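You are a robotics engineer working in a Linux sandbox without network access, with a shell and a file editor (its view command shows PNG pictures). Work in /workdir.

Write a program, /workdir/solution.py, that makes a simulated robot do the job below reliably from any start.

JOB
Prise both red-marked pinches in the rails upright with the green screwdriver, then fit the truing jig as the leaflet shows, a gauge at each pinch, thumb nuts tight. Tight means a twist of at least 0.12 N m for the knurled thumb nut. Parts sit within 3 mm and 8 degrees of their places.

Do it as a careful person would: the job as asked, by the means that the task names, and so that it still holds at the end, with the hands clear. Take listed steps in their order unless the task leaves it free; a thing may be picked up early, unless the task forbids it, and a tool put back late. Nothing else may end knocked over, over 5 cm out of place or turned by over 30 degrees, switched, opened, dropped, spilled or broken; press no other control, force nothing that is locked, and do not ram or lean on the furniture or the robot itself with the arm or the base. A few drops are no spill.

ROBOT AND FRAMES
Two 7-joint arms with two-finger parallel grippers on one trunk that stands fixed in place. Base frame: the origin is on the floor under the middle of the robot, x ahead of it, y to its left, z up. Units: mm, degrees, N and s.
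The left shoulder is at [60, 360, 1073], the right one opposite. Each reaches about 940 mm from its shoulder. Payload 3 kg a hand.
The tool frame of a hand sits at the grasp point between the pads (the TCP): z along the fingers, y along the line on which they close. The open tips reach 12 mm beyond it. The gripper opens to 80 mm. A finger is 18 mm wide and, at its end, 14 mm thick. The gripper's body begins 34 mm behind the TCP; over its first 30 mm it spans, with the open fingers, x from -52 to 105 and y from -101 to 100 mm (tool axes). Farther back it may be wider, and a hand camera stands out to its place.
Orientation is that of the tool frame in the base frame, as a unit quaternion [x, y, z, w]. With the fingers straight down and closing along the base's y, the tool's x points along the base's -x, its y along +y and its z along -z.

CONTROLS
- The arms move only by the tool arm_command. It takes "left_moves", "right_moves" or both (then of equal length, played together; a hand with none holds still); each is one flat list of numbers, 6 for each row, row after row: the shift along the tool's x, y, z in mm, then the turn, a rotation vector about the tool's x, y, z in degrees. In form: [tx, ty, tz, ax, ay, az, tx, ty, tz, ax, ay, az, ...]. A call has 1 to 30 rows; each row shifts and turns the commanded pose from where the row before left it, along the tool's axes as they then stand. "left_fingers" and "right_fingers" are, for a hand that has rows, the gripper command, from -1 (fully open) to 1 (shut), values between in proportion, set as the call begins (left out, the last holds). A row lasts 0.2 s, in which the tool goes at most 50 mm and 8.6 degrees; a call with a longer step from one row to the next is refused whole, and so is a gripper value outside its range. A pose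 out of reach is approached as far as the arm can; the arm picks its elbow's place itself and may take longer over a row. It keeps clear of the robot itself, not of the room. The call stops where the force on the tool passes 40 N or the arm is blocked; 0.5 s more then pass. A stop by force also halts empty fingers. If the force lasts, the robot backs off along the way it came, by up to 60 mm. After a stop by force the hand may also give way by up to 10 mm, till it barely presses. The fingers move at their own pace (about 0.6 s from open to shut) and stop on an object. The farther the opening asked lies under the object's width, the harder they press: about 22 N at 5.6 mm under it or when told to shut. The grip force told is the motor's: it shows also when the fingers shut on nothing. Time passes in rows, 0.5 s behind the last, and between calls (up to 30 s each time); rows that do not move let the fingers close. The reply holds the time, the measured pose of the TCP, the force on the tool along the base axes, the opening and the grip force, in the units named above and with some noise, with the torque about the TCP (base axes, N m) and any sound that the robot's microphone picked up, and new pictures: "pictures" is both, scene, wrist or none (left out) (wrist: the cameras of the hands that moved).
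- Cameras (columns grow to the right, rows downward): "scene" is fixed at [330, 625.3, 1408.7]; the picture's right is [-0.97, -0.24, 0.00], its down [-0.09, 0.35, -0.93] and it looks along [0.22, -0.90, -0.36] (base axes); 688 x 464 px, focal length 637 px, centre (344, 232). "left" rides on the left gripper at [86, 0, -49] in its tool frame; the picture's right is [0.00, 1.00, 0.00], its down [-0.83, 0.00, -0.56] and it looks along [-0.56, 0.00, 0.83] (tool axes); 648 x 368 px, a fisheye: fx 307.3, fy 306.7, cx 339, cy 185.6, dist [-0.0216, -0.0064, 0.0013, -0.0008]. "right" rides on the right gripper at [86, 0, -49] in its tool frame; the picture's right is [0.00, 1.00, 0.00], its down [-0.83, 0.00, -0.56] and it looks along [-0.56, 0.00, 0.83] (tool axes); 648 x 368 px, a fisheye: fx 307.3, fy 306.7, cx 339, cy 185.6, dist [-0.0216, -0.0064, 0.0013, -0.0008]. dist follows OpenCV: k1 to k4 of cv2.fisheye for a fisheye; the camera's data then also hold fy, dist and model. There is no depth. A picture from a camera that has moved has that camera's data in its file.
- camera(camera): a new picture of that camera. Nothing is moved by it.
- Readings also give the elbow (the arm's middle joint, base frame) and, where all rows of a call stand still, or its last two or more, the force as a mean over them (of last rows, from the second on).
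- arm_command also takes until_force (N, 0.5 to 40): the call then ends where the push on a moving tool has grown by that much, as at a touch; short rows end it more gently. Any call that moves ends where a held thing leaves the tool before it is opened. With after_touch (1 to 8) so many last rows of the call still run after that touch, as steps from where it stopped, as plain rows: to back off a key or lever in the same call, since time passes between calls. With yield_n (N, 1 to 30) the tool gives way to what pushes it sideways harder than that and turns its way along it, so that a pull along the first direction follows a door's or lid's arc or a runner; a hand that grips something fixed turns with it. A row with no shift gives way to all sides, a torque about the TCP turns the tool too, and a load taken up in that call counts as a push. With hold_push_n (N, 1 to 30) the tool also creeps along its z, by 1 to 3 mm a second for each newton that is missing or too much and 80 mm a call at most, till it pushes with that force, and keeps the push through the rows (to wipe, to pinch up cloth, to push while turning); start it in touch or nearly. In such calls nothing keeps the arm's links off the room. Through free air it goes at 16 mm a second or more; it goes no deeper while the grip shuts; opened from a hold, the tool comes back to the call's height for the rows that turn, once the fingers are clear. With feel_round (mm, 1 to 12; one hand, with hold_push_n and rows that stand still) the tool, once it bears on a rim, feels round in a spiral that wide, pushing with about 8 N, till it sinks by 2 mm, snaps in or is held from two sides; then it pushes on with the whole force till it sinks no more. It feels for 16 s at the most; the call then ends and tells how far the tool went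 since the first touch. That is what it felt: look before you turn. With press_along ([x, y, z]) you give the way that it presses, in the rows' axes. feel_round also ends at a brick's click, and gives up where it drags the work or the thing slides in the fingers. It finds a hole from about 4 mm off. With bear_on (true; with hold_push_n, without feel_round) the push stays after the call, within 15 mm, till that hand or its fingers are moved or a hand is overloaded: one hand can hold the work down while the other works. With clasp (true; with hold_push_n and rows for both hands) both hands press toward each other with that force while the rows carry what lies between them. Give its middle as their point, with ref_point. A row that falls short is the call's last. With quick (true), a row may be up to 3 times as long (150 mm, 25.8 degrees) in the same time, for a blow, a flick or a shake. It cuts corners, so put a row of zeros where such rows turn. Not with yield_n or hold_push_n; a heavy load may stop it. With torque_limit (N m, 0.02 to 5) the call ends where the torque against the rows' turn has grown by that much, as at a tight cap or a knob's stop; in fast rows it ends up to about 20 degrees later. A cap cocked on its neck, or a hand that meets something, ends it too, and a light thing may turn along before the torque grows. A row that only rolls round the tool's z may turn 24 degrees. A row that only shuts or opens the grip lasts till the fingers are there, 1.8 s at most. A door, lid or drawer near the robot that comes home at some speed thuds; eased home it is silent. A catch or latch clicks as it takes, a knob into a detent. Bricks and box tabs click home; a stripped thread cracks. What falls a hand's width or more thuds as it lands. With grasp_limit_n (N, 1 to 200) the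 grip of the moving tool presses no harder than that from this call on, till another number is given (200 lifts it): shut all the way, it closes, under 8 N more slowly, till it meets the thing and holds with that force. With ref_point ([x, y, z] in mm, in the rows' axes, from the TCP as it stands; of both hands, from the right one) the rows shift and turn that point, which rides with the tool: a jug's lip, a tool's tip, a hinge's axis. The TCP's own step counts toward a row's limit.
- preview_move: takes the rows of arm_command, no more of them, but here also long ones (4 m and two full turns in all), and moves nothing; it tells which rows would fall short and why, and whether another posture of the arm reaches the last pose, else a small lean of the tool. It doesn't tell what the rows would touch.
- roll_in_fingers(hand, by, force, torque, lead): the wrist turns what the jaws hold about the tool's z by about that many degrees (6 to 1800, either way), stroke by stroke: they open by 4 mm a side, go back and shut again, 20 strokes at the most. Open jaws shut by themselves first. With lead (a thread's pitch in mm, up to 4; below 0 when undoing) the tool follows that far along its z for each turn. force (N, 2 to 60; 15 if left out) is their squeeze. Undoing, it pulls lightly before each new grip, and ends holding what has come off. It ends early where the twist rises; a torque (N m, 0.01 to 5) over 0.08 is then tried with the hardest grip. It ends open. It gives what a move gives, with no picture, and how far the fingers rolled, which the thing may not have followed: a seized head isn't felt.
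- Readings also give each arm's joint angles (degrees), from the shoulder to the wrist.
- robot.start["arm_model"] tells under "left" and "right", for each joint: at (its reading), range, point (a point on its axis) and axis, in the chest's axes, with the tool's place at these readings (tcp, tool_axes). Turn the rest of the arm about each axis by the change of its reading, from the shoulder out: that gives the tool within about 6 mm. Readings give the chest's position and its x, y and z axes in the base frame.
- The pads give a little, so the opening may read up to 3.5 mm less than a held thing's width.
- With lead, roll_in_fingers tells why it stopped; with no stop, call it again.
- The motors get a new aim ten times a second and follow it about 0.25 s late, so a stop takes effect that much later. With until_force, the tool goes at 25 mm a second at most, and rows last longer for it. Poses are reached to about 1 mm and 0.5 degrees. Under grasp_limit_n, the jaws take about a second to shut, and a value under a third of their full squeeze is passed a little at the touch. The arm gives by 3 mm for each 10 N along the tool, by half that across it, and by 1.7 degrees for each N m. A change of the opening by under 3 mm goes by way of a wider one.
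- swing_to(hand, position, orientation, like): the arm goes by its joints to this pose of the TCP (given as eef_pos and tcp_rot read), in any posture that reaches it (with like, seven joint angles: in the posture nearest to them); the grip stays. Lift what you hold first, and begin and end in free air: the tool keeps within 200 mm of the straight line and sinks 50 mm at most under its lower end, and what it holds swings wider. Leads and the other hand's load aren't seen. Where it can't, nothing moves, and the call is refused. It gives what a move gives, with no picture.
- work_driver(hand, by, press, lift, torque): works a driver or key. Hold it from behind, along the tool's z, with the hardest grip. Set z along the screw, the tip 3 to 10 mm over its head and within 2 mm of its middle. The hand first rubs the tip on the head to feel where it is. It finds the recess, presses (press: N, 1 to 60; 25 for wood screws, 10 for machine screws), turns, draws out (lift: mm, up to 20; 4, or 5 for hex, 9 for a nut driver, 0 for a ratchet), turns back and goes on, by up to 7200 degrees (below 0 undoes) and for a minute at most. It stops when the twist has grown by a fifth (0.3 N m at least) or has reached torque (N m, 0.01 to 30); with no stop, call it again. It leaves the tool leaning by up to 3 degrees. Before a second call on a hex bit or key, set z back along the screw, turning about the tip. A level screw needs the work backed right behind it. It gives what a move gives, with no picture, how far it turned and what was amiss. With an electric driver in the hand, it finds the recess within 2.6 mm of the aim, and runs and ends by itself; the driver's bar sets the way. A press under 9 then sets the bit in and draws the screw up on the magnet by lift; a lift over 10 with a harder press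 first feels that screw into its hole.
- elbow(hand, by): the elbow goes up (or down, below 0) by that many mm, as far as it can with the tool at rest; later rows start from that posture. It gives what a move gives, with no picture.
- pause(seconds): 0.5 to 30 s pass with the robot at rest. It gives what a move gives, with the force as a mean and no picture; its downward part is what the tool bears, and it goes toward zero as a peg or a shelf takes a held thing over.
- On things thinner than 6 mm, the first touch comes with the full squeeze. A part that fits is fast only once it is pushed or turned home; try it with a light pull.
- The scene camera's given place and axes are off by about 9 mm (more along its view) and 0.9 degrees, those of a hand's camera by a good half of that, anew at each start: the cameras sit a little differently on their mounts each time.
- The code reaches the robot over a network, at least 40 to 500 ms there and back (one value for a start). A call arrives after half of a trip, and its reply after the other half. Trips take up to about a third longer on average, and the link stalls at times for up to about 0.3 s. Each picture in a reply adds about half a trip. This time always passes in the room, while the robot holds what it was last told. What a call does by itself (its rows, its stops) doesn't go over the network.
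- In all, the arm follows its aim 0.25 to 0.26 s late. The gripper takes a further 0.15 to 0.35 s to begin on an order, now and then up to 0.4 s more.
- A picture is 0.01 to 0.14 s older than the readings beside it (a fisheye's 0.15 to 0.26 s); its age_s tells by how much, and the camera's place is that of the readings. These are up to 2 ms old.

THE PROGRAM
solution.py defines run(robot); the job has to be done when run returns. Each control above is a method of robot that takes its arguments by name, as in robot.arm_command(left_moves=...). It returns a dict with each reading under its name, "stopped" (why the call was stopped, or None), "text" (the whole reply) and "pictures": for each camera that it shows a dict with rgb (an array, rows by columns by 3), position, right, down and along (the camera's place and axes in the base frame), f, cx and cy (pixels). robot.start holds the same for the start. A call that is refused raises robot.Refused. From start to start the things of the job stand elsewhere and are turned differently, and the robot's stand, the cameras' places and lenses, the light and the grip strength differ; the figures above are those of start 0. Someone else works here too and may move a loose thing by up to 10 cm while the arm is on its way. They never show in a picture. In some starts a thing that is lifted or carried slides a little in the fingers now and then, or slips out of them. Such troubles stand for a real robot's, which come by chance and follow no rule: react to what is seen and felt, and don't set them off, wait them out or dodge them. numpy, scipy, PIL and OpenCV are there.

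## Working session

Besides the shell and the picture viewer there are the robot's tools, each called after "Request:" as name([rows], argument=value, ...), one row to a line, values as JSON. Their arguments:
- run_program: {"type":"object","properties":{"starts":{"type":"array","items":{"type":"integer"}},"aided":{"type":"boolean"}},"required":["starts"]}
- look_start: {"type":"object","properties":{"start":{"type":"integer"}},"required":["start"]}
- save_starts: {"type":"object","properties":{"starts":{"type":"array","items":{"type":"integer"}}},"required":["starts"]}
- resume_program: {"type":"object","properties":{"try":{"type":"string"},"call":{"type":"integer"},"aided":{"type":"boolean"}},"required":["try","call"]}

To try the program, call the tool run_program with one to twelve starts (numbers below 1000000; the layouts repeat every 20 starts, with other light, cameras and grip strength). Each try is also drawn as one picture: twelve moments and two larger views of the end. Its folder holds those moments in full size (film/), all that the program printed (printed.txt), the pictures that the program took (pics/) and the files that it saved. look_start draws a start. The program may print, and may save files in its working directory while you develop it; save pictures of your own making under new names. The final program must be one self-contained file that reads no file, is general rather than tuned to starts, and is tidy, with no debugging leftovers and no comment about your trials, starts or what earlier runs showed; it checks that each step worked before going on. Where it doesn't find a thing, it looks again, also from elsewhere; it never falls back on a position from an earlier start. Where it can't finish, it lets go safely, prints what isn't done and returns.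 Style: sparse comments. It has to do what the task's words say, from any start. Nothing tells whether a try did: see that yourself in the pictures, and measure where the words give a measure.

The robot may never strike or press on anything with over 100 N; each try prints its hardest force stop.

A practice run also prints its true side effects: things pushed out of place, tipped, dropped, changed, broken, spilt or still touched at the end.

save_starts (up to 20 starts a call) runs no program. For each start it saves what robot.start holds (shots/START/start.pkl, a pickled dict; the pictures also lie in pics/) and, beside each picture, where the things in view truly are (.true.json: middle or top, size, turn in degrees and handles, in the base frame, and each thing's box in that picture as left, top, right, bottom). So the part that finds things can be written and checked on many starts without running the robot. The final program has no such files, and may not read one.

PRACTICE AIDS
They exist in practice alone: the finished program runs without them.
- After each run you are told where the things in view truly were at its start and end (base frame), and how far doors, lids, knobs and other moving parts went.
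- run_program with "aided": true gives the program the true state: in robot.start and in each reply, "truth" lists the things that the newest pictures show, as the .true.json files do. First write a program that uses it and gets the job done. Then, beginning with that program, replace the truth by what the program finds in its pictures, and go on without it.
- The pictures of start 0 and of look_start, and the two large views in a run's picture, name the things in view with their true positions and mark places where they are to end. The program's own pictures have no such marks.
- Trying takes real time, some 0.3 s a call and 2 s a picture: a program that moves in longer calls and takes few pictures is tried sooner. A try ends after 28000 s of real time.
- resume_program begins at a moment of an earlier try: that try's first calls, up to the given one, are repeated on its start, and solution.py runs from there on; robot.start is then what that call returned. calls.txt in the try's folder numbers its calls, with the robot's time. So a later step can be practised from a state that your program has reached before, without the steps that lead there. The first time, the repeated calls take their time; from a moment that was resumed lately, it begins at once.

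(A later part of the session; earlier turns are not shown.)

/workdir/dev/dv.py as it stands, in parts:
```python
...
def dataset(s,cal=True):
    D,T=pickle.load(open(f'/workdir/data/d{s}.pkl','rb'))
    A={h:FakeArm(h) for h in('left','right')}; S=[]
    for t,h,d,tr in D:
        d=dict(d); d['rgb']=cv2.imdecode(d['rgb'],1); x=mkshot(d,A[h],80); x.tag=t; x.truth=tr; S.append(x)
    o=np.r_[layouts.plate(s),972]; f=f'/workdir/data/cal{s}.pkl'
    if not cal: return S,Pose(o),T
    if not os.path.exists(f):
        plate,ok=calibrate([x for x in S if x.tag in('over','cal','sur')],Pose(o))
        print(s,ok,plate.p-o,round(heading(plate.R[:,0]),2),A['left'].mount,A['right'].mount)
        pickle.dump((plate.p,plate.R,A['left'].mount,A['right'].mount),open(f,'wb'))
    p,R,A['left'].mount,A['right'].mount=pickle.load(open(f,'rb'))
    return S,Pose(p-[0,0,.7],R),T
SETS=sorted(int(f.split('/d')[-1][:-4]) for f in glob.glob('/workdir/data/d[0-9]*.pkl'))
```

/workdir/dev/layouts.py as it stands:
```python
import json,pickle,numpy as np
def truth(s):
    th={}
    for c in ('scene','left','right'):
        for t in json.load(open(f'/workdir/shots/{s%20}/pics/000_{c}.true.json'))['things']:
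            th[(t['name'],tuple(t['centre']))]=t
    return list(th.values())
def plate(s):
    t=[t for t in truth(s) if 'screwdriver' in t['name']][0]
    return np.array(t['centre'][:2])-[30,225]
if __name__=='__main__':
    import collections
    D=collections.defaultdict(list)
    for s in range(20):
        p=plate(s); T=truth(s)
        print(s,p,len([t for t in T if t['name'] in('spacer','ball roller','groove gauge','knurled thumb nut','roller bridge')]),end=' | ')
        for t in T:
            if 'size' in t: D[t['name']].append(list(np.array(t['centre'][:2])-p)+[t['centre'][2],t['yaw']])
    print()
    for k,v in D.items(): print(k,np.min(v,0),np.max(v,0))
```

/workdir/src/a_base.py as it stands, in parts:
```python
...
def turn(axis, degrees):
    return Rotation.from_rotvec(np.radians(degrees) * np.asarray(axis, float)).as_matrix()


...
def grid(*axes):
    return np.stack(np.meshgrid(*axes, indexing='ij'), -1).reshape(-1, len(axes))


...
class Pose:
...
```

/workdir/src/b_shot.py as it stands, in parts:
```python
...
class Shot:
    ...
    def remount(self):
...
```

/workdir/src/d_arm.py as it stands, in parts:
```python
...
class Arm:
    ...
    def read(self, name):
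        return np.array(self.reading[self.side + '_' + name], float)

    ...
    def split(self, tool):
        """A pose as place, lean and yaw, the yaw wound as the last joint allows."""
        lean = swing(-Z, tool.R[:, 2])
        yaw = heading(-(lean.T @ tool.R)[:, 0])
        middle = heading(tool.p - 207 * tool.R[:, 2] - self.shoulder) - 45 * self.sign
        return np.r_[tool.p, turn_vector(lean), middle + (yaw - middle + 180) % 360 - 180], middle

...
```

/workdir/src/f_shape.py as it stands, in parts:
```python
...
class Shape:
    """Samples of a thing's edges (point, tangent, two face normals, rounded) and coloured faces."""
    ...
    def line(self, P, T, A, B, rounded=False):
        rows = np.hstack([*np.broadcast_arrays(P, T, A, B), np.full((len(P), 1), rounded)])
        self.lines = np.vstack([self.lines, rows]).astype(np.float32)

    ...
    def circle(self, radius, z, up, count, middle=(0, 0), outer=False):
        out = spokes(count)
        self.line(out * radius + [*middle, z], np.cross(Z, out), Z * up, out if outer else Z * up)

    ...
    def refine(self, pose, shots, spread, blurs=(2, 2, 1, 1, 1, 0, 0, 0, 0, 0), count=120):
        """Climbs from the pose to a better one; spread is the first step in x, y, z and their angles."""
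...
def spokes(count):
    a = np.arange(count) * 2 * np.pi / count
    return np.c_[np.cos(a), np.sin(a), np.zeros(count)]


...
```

View /workdir/v/a.png

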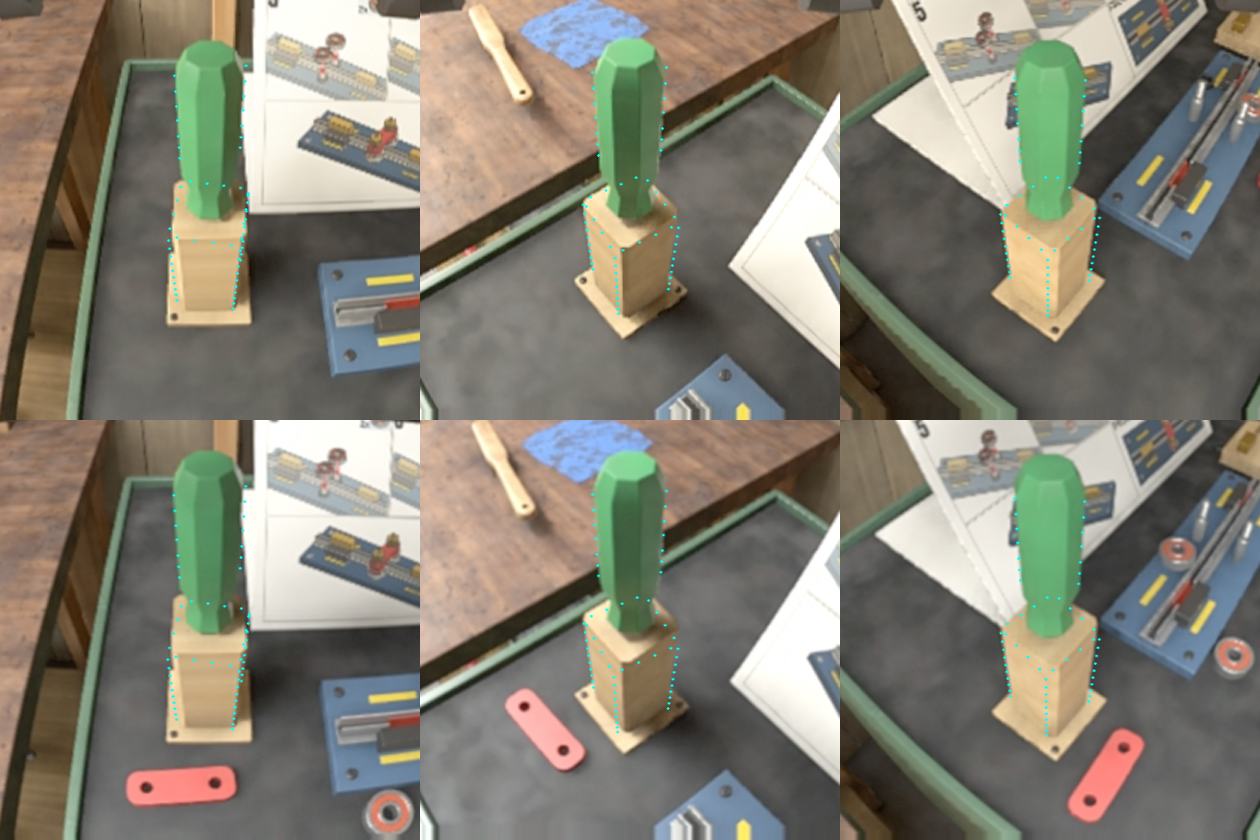

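```bash
cd /workdir/dev; python - <<'E'
s=open('dv.py').read()
s=s.replace("    return S,Pose(p-[0,0,.7],R),T","    for x in S: x.remount()\n    return S,Pose(p-[0,0,.8],R),T")
open('dv.py','w').write(s)
E
cat > t7.py <<'E'
from dv import *
DS=[dataset(s) for s in (20,23,31)]
def best(make,vals,pose_of,views):
    sc=[np.mean([make(v).fit(pose_of(d).p[None],pose_of(d).R[None],views(d))[0][0] for d in DS]) for v in vals]
    i=np.argsort(sc)[::-1][:3]; return [(np.array(vals[k]).tolist(),round(float(sc[k]),2)) for k in i]
st=lambda d:d[1]@Pose([30,225,MAT]); sd=lambda d:[x for x in d[0] if x.tag=='sd']
def post(v):
    s=Shape(); s.box([-v[0],-v[0],8],[v[0],v[0],v[1]],8,'wood',-Z); return s
print('post',best(post,grid(np.arange(15,21,.5),np.arange(92,104.)),st,sd))
def base(v):
    s=Shape(); s.box([-v[0],-v[0],0],[v[0],v[0],v[1]],8,'wood',-Z); return s
print('base',best(base,grid(np.arange(26,34,.5),np.arange(2,9.)),st,sd))
for z in range(104,216,8):
    def ring(r):
        s=Shape(); out=spokes(8)@turn(Z,22.5); s.line(out*r+Z*z,Z,out@turn(Z,22.5),out@turn(Z,-22.5),True); return s
    print(z,best(ring,np.arange(7,17,.5),st,sd)[0],end=' ')
def topf(v):
    s=Shape(); s.circle(v[0],v[1],1,8); return s
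print('\ntop',best(topf,grid(np.arange(7,16,.5),np.arange(200,218.)),st,sd))
def part(name,f,vals):
    out=[]
    for S,plate,T in DS:
        for t in T:
            if name in t['name'] and t['tilt'] in(0,180):
                V=[x for x in S if x.tag[0]=='close' and x.tag[2]==t['centre']]
                if not V: continue
                k={'spacer':SPACER,'roller':ROLLER,'nut':NUT,'gauge':GAUGE,'bridge':BRIDGE}[name.split()[-1]]
                c=np.array(t['centre'])+(6.5*Z if k is GAUGE else 0)
                sc,p=k.shape.refine(Pose(c,turn(Z,t['yaw']+(90 if k is BRIDGE else 0))),V,[1,1,1,0,0,0 if k.round else 1])
                out.append([f(v).fit(p.p[None],p.R[None],V)[0][0] for v in vals])
    m=np.mean(out,0); return m
def circ(z):
    def f(r):
        s=Shape(); s.circle(r,z,1,24); return s
    return f
rs=np.arange(3,19,.25)
for n,z in(('spacer',4),('ball roller',5.5),('nut',7.5)):
    m=part(n,circ(z),rs); print(n,[(float(rs[i]),round(float(m[i]),2)) for i in range(1,len(rs)-1) if m[i]>max(m[i-1],m[i+1],.15)])
def holes(v):
    s=Shape(); s.circle(v[0],4.5,1,12,(v[1],0)); s.circle(v[0],4.5,1,12,(-v[1],0)); return s
G=grid(np.arange(3.5,6,.25),np.arange(22,24.1,.25)); m=part('bridge',holes,G); print('bridge holes',G[m.argmax()],m.max())
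def body(v):
    s=Shape(); s.box([-v[0],-v[1],v[2]],[v[0],v[1],7],4,'brass'); return s
G=grid([19.5,20,20.5],[7.5,8,8.5],np.arange(-10,-4,.5)); m=part('gauge',body,G); print('gauge',G[m.argmax()],m.max())
E
python t7.py; python t6.py | grep '^   '
```

```text
post [([18.5, 103.0], 0.21), ([18.0, 103.0], 0.19), ([18.5, 102.0], 0.19)]
base [([30.5, 6.0], 0.48), ([30.0, 5.0], 0.48), ([30.0, 6.0], 0.47)]
104 (7.0, 0.03) 112 (13.0, 0.22) 120 (13.0, 0.52) 128 (11.0, 0.35) 136 (8.5, 0.29) 144 (15.0, 0.51) 152 (15.0, 0.58) 160 (15.0, 0.52) 168 (15.0, 0.43) 176 (15.0, 0.55) 184 (15.0, 0.59) 192 (15.0, 0.59) 200 (15.0, 0.54) 208 (13.5, 0.22) 
top [([9.5, 213.0], 0.57), ([10.0, 213.0], 0.54), ([9.0, 213.0], 0.5)]
spacer [(6.0, 0.71), (9.75, 0.59)]
ball roller [(6.0, 0.68), (9.0, 0.65), (14.0, 0.66), (17.5, 0.75)]
nut [(4.5, 0.51), (10.25, 0.53)]
bridge holes [ 4.5  22.75] 0.7677277605502326
gauge [19.5  7.5 -7.5] 0.5343386333768915
   leaf -0.09 [-0.23  1.44] -0.0 stand 0.25 [ 0.13 -0.53  0.21] -9.5 board 0.45 [ 0.06 -0.05] 0.0 tray -0.3 [ 81.37 -19.43] -0.0 3.2
   leaf 0.05 [0.07 1.82] 0.5 stand 0.23 [-0.21 -0.69 -0.08] -4.8 board 0.34 [-0.69 -0.57] 0.3 tray -0.32 [ 81.12 -19.34] -0.1 2.5
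   leaf -0.02 [-0.18 -2.23] 0.3 stand 0.27 [ 0.32 -0.41  0.09] -7.9 board 0.43 [-0.27 -0.56] -0.0 tray -0.3 [ 81.15 -20.19] -0.0 2.6
   leaf 0.14 [-0.92  1.92] -0.0 stand 0.23 [-0.32 -0.59  0.06] -5.0 board 0.54 [-0.25  0.49] -0.1 tray -0.34 [ 81.38 -18.94] -0.0 1.9
   leaf -0.05 [-0.76 -0.93] 0.0 stand 0.25 [-0.58 -0.43  0.08] -9.0 board 0.44 [-0.05  0.03] 0.0 tray -0.31 [ 81.32 -19.64] 0.0 3.4
   leaf 0.13 [-0.54  1.58] 0.0 stand 0.25 [-0.81 -0.59 -0.26] -9.4 board 0.49 [-0.18  0.3 ] -0.1 tray -0.34 [ 81.09 -19.28] -0.0 2.1
   leaf 0.08 [-0.23 -1.48] 0.0 stand 0.25 [ 0.58  0.58 -0.02] -3.4 board 0.37 [0.61 0.56] 0.2 tray -0.3 [ 81.05 -19.73] -0.0 2.2
   leaf 0.05 [-0.65  0.42] -0.0 stand 0.23 [-0.39 -0.94 -0.1 ] -10.6 board 0.45 [-0.44 -0.2 ] 0.0 tray -0.35 [ 81.31 -19.75] -0.1 2.4
   leaf 0.06 [-0.2   1.72] -0.0 stand 0.23 [ 0.17 -0.78  0.15] -9.1 board 0.47 [0.5  0.16] -0.3 tray -0.32 [ 81.28 -19.81] 0.0 2.3
   leaf 0.02 [-0.21 -0.64] -0.0 stand 0.25 [-0.23 -0.19  0.06] -10.1 board 0.47 [0.18 0.89] -0.2 tray -0.33 [ 81.25 -19.5 ] 0.0 2.2
```

```bash
cd /workdir; ls; ls src dev data runs; wc -l src/*; cat src/a_base.py src/b_shot.py src/c_space.py
```

```text
data
dev
pics
runs
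shots
solution.py
src
start0
truth_tab.py
v
data:
cal20.pkl
cal21.pkl
cal22.pkl
cal23.pkl
cal25.pkl
cal26.pkl
cal27.pkl
cal28.pkl
cal30.pkl
cal31.pkl
d20.pkl
d21.pkl
d22.pkl
d23.pkl
d25.pkl
d26.pkl
d27.pkl
d28.pkl
d30.pkl
d31.pkl
pre0.pkl
pre0cal.pkl
pre2.pkl
pre2cal.pkl
pre4.pkl
pre4cal.pkl

dev:
cal0.py
cal1.py
cal_s0_left.pkl
collect.py
cov.py
dv.py
geo.py
ik.py
layouts.py
lib0.py
pool.py
prelim.py
sheet.py
t1.py
t2.py
t3.py
t4.py
t5.py
t6.py
t7.py
vis.py

runs:
002_start1
003_start0
004_start0
005_start0
006_start0
007_start0
008_start0
009_start2
010_start4
011_start4
012_start0
012_start2
012_start4
013_start20
013_start21
013_start22
013_start23
013_start25
013_start26
013_start27
013_start28
013_start30
013_start31

src:
a_base.py
b_shot.py
c_space.py
d_arm.py
e_cal.py
f_shape.py
g_things.py
   80 src/a_base.py
   94 src/b_shot.py
   53 src/c_space.py
   89 src/d_arm.py
   76 src/e_cal.py
  104 src/f_shape.py
  147 src/g_things.py
  643 total
"""Prises both pinches in the rails upright and fits the truing jig."""
import itertools
import math

import cv2
import numpy as np
from scipy.ndimage import map_coordinates
from scipy.optimize import least_squares
from scipy.spatial.transform import Rotation

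X, Y, Z = np.eye(3)
DOWN = np.diag([-1.0, 1.0, -1.0])
LENS = np.array([86.0, 0.0, -49.0])
GAZE = np.array([-0.5629, 0.0, 0.8266])


class Trouble(Exception):
    pass


def turn(axis, degrees):
    return Rotation.from_rotvec(np.radians(degrees) * np.asarray(axis, float)).as_matrix()


def turn_vector(R):
    return np.degrees(Rotation.from_matrix(R).as_rotvec())


def unit(v):
    return v / (np.linalg.norm(v, axis=-1, keepdims=True) + 1e-12)


def swing(a, b):
    """The shortest rotation that takes direction a to direction b."""
    c = np.cross(a, b)
    return turn(unit(c), math.degrees(math.atan2(np.linalg.norm(c), a @ b)))


def heading(v):
    return math.degrees(math.atan2(v[1], v[0]))


def slope(axis):
    return math.degrees(math.acos(min(1.0, abs(axis[2]))))


def grid(*axes):
    return np.stack(np.meshgrid(*axes, indexing='ij'), -1).reshape(-1, len(axes))


def steps(a, b, step):
    return np.linspace(a, b, int(math.ceil(abs(b - a) / step)) + 1)


class Pose:
    def __init__(self, p, R=None):
        self.p = np.array(p, float)
        self.R = np.eye(3) if R is None else np.array(R, float)

    def __call__(self, points):
        return np.asarray(points, float) @ self.R.T + self.p

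    def __matmul__(self, other):
        return Pose(self(other.p), self.R @ other.R)

    def inverse(self):
        return Pose(-self.p @ self.R, self.R.T)

    def local(self, points):
        return (np.asarray(points, float) - self.p) @ self.R

    def shifted(self, d):
        return Pose(self.p + d, self.R)

    def swung(self, Q, about):
        return Pose(about + Q @ (self.p - about), Q @ self.R)


def flat_pose(x, y, z, yaw):
    return Pose([x, y, z], turn(Z, yaw))


# ---------------------------------------------------------------- pictures

def ramp(v, a, b):
    return np.clip((v - a) / (b - a), 0, 1)


def band(v, a, b, c, d):
    return ramp(v, a, b) * ramp(v, d, c)


# How well hue, saturation and value fit each colour.
COLOURS = {
    'red': lambda h, s, v: ramp(np.abs((h + 178) % 360 - 180), 22, 14) * ramp(s, 0.22, 0.38) * ramp(v, 25, 45),
    'brass': lambda h, s, v: np.maximum(band(h, 22, 30, 56, 66) * ramp(s, 0.72 - v / 1500, 0.84 - v / 1500),
                                        0.8 * ramp(v, 240, 252)) * ramp(v, 15, 30),
    'wood': lambda h, s, v: band(h, 15, 25, 48, 58) * band(s, 0.12, 0.25, 0.68, 0.85) * ramp(v, 40, 70),
    'green': lambda h, s, v: band(h, 65, 85, 160, 180) * ramp(s, 0.1, 0.22) * ramp(v, 12, 25),
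    'blue': lambda h, s, v: band(h, 185, 200, 230, 245) * ramp(s, 0.18, 0.32) * ramp(v, 25, 45),
    'white': lambda h, s, v: ramp(s, 0.38, 0.26) * ramp(v, 70, 120),
    'steel': lambda h, s, v: ramp(s, 0.5, 0.3) * ramp(v, 25, 60),
    'black': lambda h, s, v: ramp(s * v, 34, 18) * ramp(v, 170, 120),
}


def sample(image, uv):
    flat = np.asarray(uv, np.float32).reshape(-1, 2)
    padded = np.zeros((len(flat) // 512 + 1, 512, 2), np.float32)
    padded.reshape(-1, 2)[:len(flat)] = flat
    values = cv2.remap(image, padded, None, cv2.INTER_LINEAR).reshape(-1, *image.shape[2:])
    return values[:len(flat)].reshape(np.shape(uv)[:-1] + image.shape[2:]).astype(np.float32)


class Shot:
    """A picture of a hand's camera."""

    def __init__(self, data, arm):
        self.arm, self.lens, self.rgb = arm, data, np.asarray(data['rgb'], np.uint8)
        self.tool, self.opening = arm.tool, arm.opening
        axes = Rotation.from_matrix(np.array([data['right'], data['down'], data['along']]).T)
        self.given = Pose(data['position'], axes.as_matrix())
        self.remount()

    def mounted(self, mount):
        return self.given @ Pose(mount[:3], turn(mount[3:], 1))

    def remount(self):
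        c = self.lens
        self.eye, self.maps = self.mounted(self.arm.mount), {}
        self.open = np.zeros(self.rgb.shape[:2], np.uint8)
        cv2.circle(self.open, (round(c['cx']), round(c['cy'])), round(1.03 * c['f']), 1, -1)
        self.open[[0, -1]] = self.open[:, [0, -1]] = 0
        for (low, high), side in itertools.product(FINGER, (-1, 1)):
            P = box_points(np.array(low) - 1.0, np.array(high) + 1.0, 9) + Y * self.opening / 2
            outline = self.project(self.tool(P * [1, side, 1]))
            cv2.fillConvexPoly(self.open, cv2.convexHull(outline.astype(np.int32)), 0)

    def project(self, points, eye=None):
        return self.pixels((eye or self.eye).local(points))

    def pixels(self, Q):
        c, k = self.lens, [float(v) for v in self.lens['dist']]
        r = np.sqrt(Q[..., 0] ** 2 + Q[..., 1] ** 2 + 1e-9)
        t = np.arctan2(r, Q[..., 2])
        t2 = np.minimum(t * t, 2.0)
        s = t * (1 + t2 * (k[0] + t2 * (k[1] + t2 * (k[2] + t2 * k[3])))) / r
        return np.stack([c['cx'] + c['f'] * s * Q[..., 0], c['cy'] + c['fy'] * s * Q[..., 1]], -1)

    def shows(self, points):
        return sample(self.open, self.project(points)) > 0

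    def plan(self, image, frame, xs, ys, z=0.0):
        """The image as seen square on to a plane of the frame; rows follow x."""
        return sample(image, self.project(frame(grid(xs, ys, [z]))).reshape(len(xs), len(ys), 2))

    def colour(self, name):
        if name not in self.maps:
            hsv = cv2.cvtColor(cv2.GaussianBlur(self.rgb.astype(np.float32), (0, 0), 0.6), cv2.COLOR_RGB2HSV)
            self.maps[name] = np.uint8(255 * COLOURS[name](*cv2.split(hsv)) * self.open)
        return self.maps[name]

    def edges(self, blur=0):
        """Edges of any contrast, as the cosine and sine of twice their normal's angle."""
        if blur not in self.maps:
            if blur:
                self.maps[blur] = cv2.GaussianBlur(self.edges(), (0, 0), blur) * math.hypot(1, blur)
            else:
                image = cv2.GaussianBlur(self.rgb.astype(np.float32), (0, 0), 0.7)
                gx, gy = cv2.Scharr(image, -1, 1, 0) / 32, cv2.Scharr(image, -1, 0, 1) / 32
                xx, xy, yy = (gx * gx).mean(2), (gx * gy).mean(2), (gy * gy).mean(2)
                level = cv2.dilate(xx + yy, np.ones((5, 5), np.uint8)) + (0.6 + 0.012 * image.mean(2)) ** 2
                self.maps[0] = np.dstack([xx - yy, 2 * xy]) * (self.open / level)[..., None]
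        return self.maps[blur]


# ---------------------------------------------------------------- free space

def box_points(low, high, step):
    P = grid(*[steps(a, b, step) for a, b in zip(low, high)])
    return P[((P == low) | (P == high)).any(1)]


def drum_points(radius, low, high, step=2.5):
    rings = []
    for z in steps(low, high, step):
        for r in steps(radius, 1, 2 * step) if z in (low, high) else [radius]:
            a = np.linspace(0, 2 * np.pi, int(2 * np.pi * r / step) + 4, endpoint=False)
            rings.append(np.c_[r * np.cos(a), r * np.sin(a), np.full(len(a), z)])
    return np.vstack(rings)


def box_distance(P, low, high):
    q = np.maximum(np.asarray(low) - P, P - np.asarray(high))
    return np.linalg.norm(np.maximum(q, 0), axis=-1) + np.minimum(q.max(-1), 0)


# The hand as boxes in the tool frame, mirrored in y; a finger's y counts from its pad.
FINGER = [([-9, 0, -6], [9, 14, 12]), ([-10, 0, -16], [10, 20, -6]), ([-10.5, 0, -36], [10.5, 27, -16])]
BODY = [([-33, -101, -100], [33, 101, -34]), ([-52, -45, -100], [33, 45, -34]),
        ([33, -12, -100], [75, 12, -45]), ([66, -20, -72], [105, 20, -30]),
        ([-55, -55, -270], [55, 55, -100])]


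def corners(boxes):
    return np.vstack([grid(*zip(low, high)) for low, high in boxes]).astype(float)


def finger_room(P, opening, closed=None):
    """Distance of tool-frame points from the fingers, as they go from opening to closed."""
    P = P[(np.abs(P[:, 0]) < 40) & (np.abs(P[:, 1]) < 95) & (np.abs(P[:, 2] + 10) < 55)].copy()
    if not len(P):
        return 30.0
    y = np.abs(P[:, 1])
    P[:, 1] = y - np.clip(y, (opening if closed is None else closed) / 2, opening / 2)
    return min(30.0, *[box_distance(P, *b).min() for b in FINGER])


def body_room(P):
    P = P[(np.abs(P[:, 0] - 25) < 130) & (np.abs(P[:, 1]) < 150) & (np.abs(P[:, 2] + 150) < 170)]
    return min(50.0, *[box_distance(P, *b).min() for b in BODY]) if len(P) else 50.0


def hand_room(tool, opening, points, floor, closed=None):
    """The gaps that the fingers and the hand's body leave to the points and, for the body, the floor."""
    P = tool.local(points)
    return finger_room(P, opening, closed), min(body_room(P), tool(corners(BODY))[:, 2].min() - floor)
```

```bash
cd /workdir; cat src/d_arm.py src/e_cal.py
```

```text
# ---------------------------------------------------------------- arms

class Arm:
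    def __init__(self, robot, side):
        self.robot, self.side = robot, side
        self.sign = 1 if side == 'left' else -1
        self.reading = robot.start
        model = robot.start['arm_model'][side]
        self.shoulder = np.array(model['point'][0]) + robot.start['chest position']
        self.mount = np.zeros(6)
        self.load = None

    def read(self, name):
        return np.array(self.reading[self.side + '_' + name], float)

    @property
    def tool(self):
        return Pose(self.read('eef_pos'), Rotation.from_quat(self.read('tcp_rot')).as_matrix())

    @property
    def opening(self):
        return float(self.read('opening'))

    def split(self, tool):
        """A pose as place, lean and yaw, the yaw wound as the last joint allows."""
        lean = swing(-Z, tool.R[:, 2])
        yaw = heading(-(lean.T @ tool.R)[:, 0])
        middle = heading(tool.p - 207 * tool.R[:, 2] - self.shoulder) - 45 * self.sign
        return np.r_[tool.p, turn_vector(lean), middle + (yaw - middle + 180) % 360 - 180], middle

    def strain(self, tool):
        """Near 0 for an easy pose, over 1 for one that the arm can hardly take."""
        state, middle = self.split(tool)
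        wrist = tool.local(self.shoulder) + 207 * Z
        reach = math.hypot(math.hypot(*wrist[:2]) - 88, wrist[2])
        return max((reach - 560) / 140, (360 - reach) / 90, (abs(state[6] - middle) - 105) / 45, 0)

    def between(self, a, b, step=45.0, degrees=8.0):
        u, v = self.split(a)[0], self.split(b)[0]
        d = v - u
        n = math.ceil(max(np.linalg.norm(d[:3]) / step, 1.05 * np.linalg.norm(d[3:]) / degrees, 1e-3))
        states = [u + d * (i + 1) / n for i in range(n)]
        return [Pose(s[:3], turn(s[3:6], 1) @ turn(Z, s[6]) @ DOWN) for s in states]

    def through(self, stops, **pace):
        return [p for a, b in zip([self.tool] + stops, stops) for p in self.between(a, b, **pace)]

    def rows(self, poses):
        return [np.r_[a.local(b.p), turn_vector(a.R.T @ b.R)] for a, b in zip([self.tool] + poses, poses)]

    def command(self, rows, opening=None, **options):
        if opening is not None:
            options[self.side + '_fingers'] = float(np.clip(1 - opening / 40, -1, 1))
        options[self.side + '_moves'] = [float(v) for row in rows for v in row]
        self.reading = self.robot.arm_command(**options)
        return self.reading['stopped']

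    def follow(self, stops, still=2, opening=None, step=45.0, degrees=8.0, **options):
        """Moves through the stops in straight lines; returns why it ended early, if it did."""
        poses = self.through(stops, step=step, degrees=degrees)
        while len(poses) + still > 30:
            count = min(30, len(poses) - 1)
            if self.command(self.rows(poses[:count]), opening, **options):
                return self.reading['stopped']
            poses = self.between(self.tool, poses[count]) + poses[count + 1:]
        return self.command(self.rows(poses) + [np.zeros(6)] * still, opening, **options)

    def settle(self, tool, within=0.5, tries=6):
        for _ in range(tries):
            now = self.tool
            miss = now.p - tool.p
            if max(np.hypot(*miss[:2]), abs(miss[2]) / 2, np.linalg.norm(turn_vector(now.R.T @ tool.R))) < within:
                return
            if self.follow([tool]):
                return

    def grip(self, opening, **options):
        self.command([np.zeros(6)] * 5, opening, **options)
        return self.opening

    def reaches(self, stops):
        rows = self.rows(self.through(stops, step=150, degrees=30)[:30])
        reply = self.robot.preview_move(**{self.side + '_moves': [float(v) for row in rows for v in row]})
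        return not any('would fall short' in key for key in reply)

    def shoot(self):
        return Shot(self.robot.camera(camera=self.side)['pictures'][self.side], self)


# ---------------------------------------------------------------- calibration

STRIPES = grid([-25, 25], [-85, 85], [0])


def yellowness(shot):
    return shot.rgb @ np.float32([0.5, 0.5, -1])


def stripe_spots(shot, plate):
    """Pairs of a stripe's middle on the plate and its pixel, for the stripes in plain view."""
    xs, ys = steps(-55, 55, 0.5), steps(-135, 135, 0.5)
    r, g, b = np.moveaxis(shot.plan(shot.rgb, plate, xs, ys), -1, 0)
    mask = ((r + g) / 2 - b > 0.13 * (r + g + b) + 8) & (g > 0.68 * r)
    _, _, stats, middles = cv2.connectedComponentsWithStats(mask.astype(np.uint8))
    for (_, _, length, width, area), (column, row) in zip(stats[1:], middles[1:]):
        spot = np.array([xs[0] + row / 2, ys[0] + column / 2, 0])
        stripe = STRIPES[np.argmin(np.linalg.norm(STRIPES - spot, axis=1))]
        if 68 < length < 96 and width < 24 and 600 < area < 1400:
            yield stripe, shot.project(plate(spot))


def stripe_edges(spread):
    along = [[s * (3 + spread), t, 0, s, 0, 0] for s in (-1, 1) for t in np.linspace(-17, 17, 7)]
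    ends = [[t, s * (20 + spread), 0, 0, s, 0] for s in (-1, 1) for t in (-1.5, 0, 1.5)]
    edges = np.array(along + ends)
    return (STRIPES[:, None] + edges[:, :3]).reshape(-1, 3), np.tile(edges[:, 3:], (4, 1))


def measure_stripes(shot, plate):
    """Where the stripes' edges truly lie in the picture: which were seen, pixels and normals."""
    P, N = stripe_edges(0)
    uv = shot.project(plate(P))
    t = unit(shot.project(plate(P + 0.1 * np.cross(N, Z))) - uv)
    n = np.c_[t[:, 1], -t[:, 0]]
    n *= np.sign(((shot.project(plate(P + 0.1 * N)) - uv) * n).sum(1))[:, None]
    across = uv[:, None] + np.linspace(-3.5, 3.5, 29)[:, None] * n[:, None]
    v = sample(yellowness(shot), across)
    inner, outer = v[:, :3].mean(1), v[:, -3:].mean(1)
    shift = ((v.mean(1) - outer) / np.maximum(inner - outer, 1) - 0.5) * 7.25
    seen = (inner > 35) & (outer < -0.06 * inner) & (np.abs(shift) < 2) & shot.shows(plate(P))
    return seen, uv + n * shift[:, None], n


def calibrate(shots, plate):
    """Fits the cameras' mounts and the plate's pose to the plate's yellow stripes."""
    arms = list(dict.fromkeys(s.arm for s in shots))
    x = np.r_[plate.p, heading(plate.R[:, 0]), 0, np.concatenate([a.mount for a in arms])]

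    def seen_at(x, shot, points):
        mount = x[5:].reshape(-1, 6)[arms.index(shot.arm)]
        return shot.project(flat_pose(*x[:4])(points), shot.mounted(mount))

    def spot_errors(x):
        return [seen_at(x, s, stripe) - uv for s, stripe, uv in found]

    def edge_errors(x):
        P = stripe_edges(x[4])[0]
        return [((seen_at(x, s, P) - uv) * n).sum(1)[seen] for s, seen, uv, n in found]

    for errors in (spot_errors, spot_errors, edge_errors, edge_errors):
        if errors is spot_errors:
            found = [(s, *pair) for s in shots for pair in stripe_spots(s, plate)]
        else:
            found = [(s, *measure_stripes(s, plate)) for s in shots]
        prior = np.r_[0, 0, 0, 0, 1, np.tile([0.03] * 3 + [0.5] * 3, len(arms))]
        fit = least_squares(lambda x: np.concatenate(errors(x) + [x * prior]), x, loss='soft_l1', f_scale=0.3)
        x, plate = fit.x, flat_pose(*fit.x[:4])
        for arm, mount in zip(arms, x[5:].reshape(-1, 6)):
            arm.mount = mount
        for shot in shots:
            shot.remount()
    views = [sum(s.arm is arm and seen.sum() > 15 for s, seen, _, _ in found) for arm in arms]
    return plate, min(views) >= 4 and np.median(np.abs(fit.fun)) < 0.3
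```

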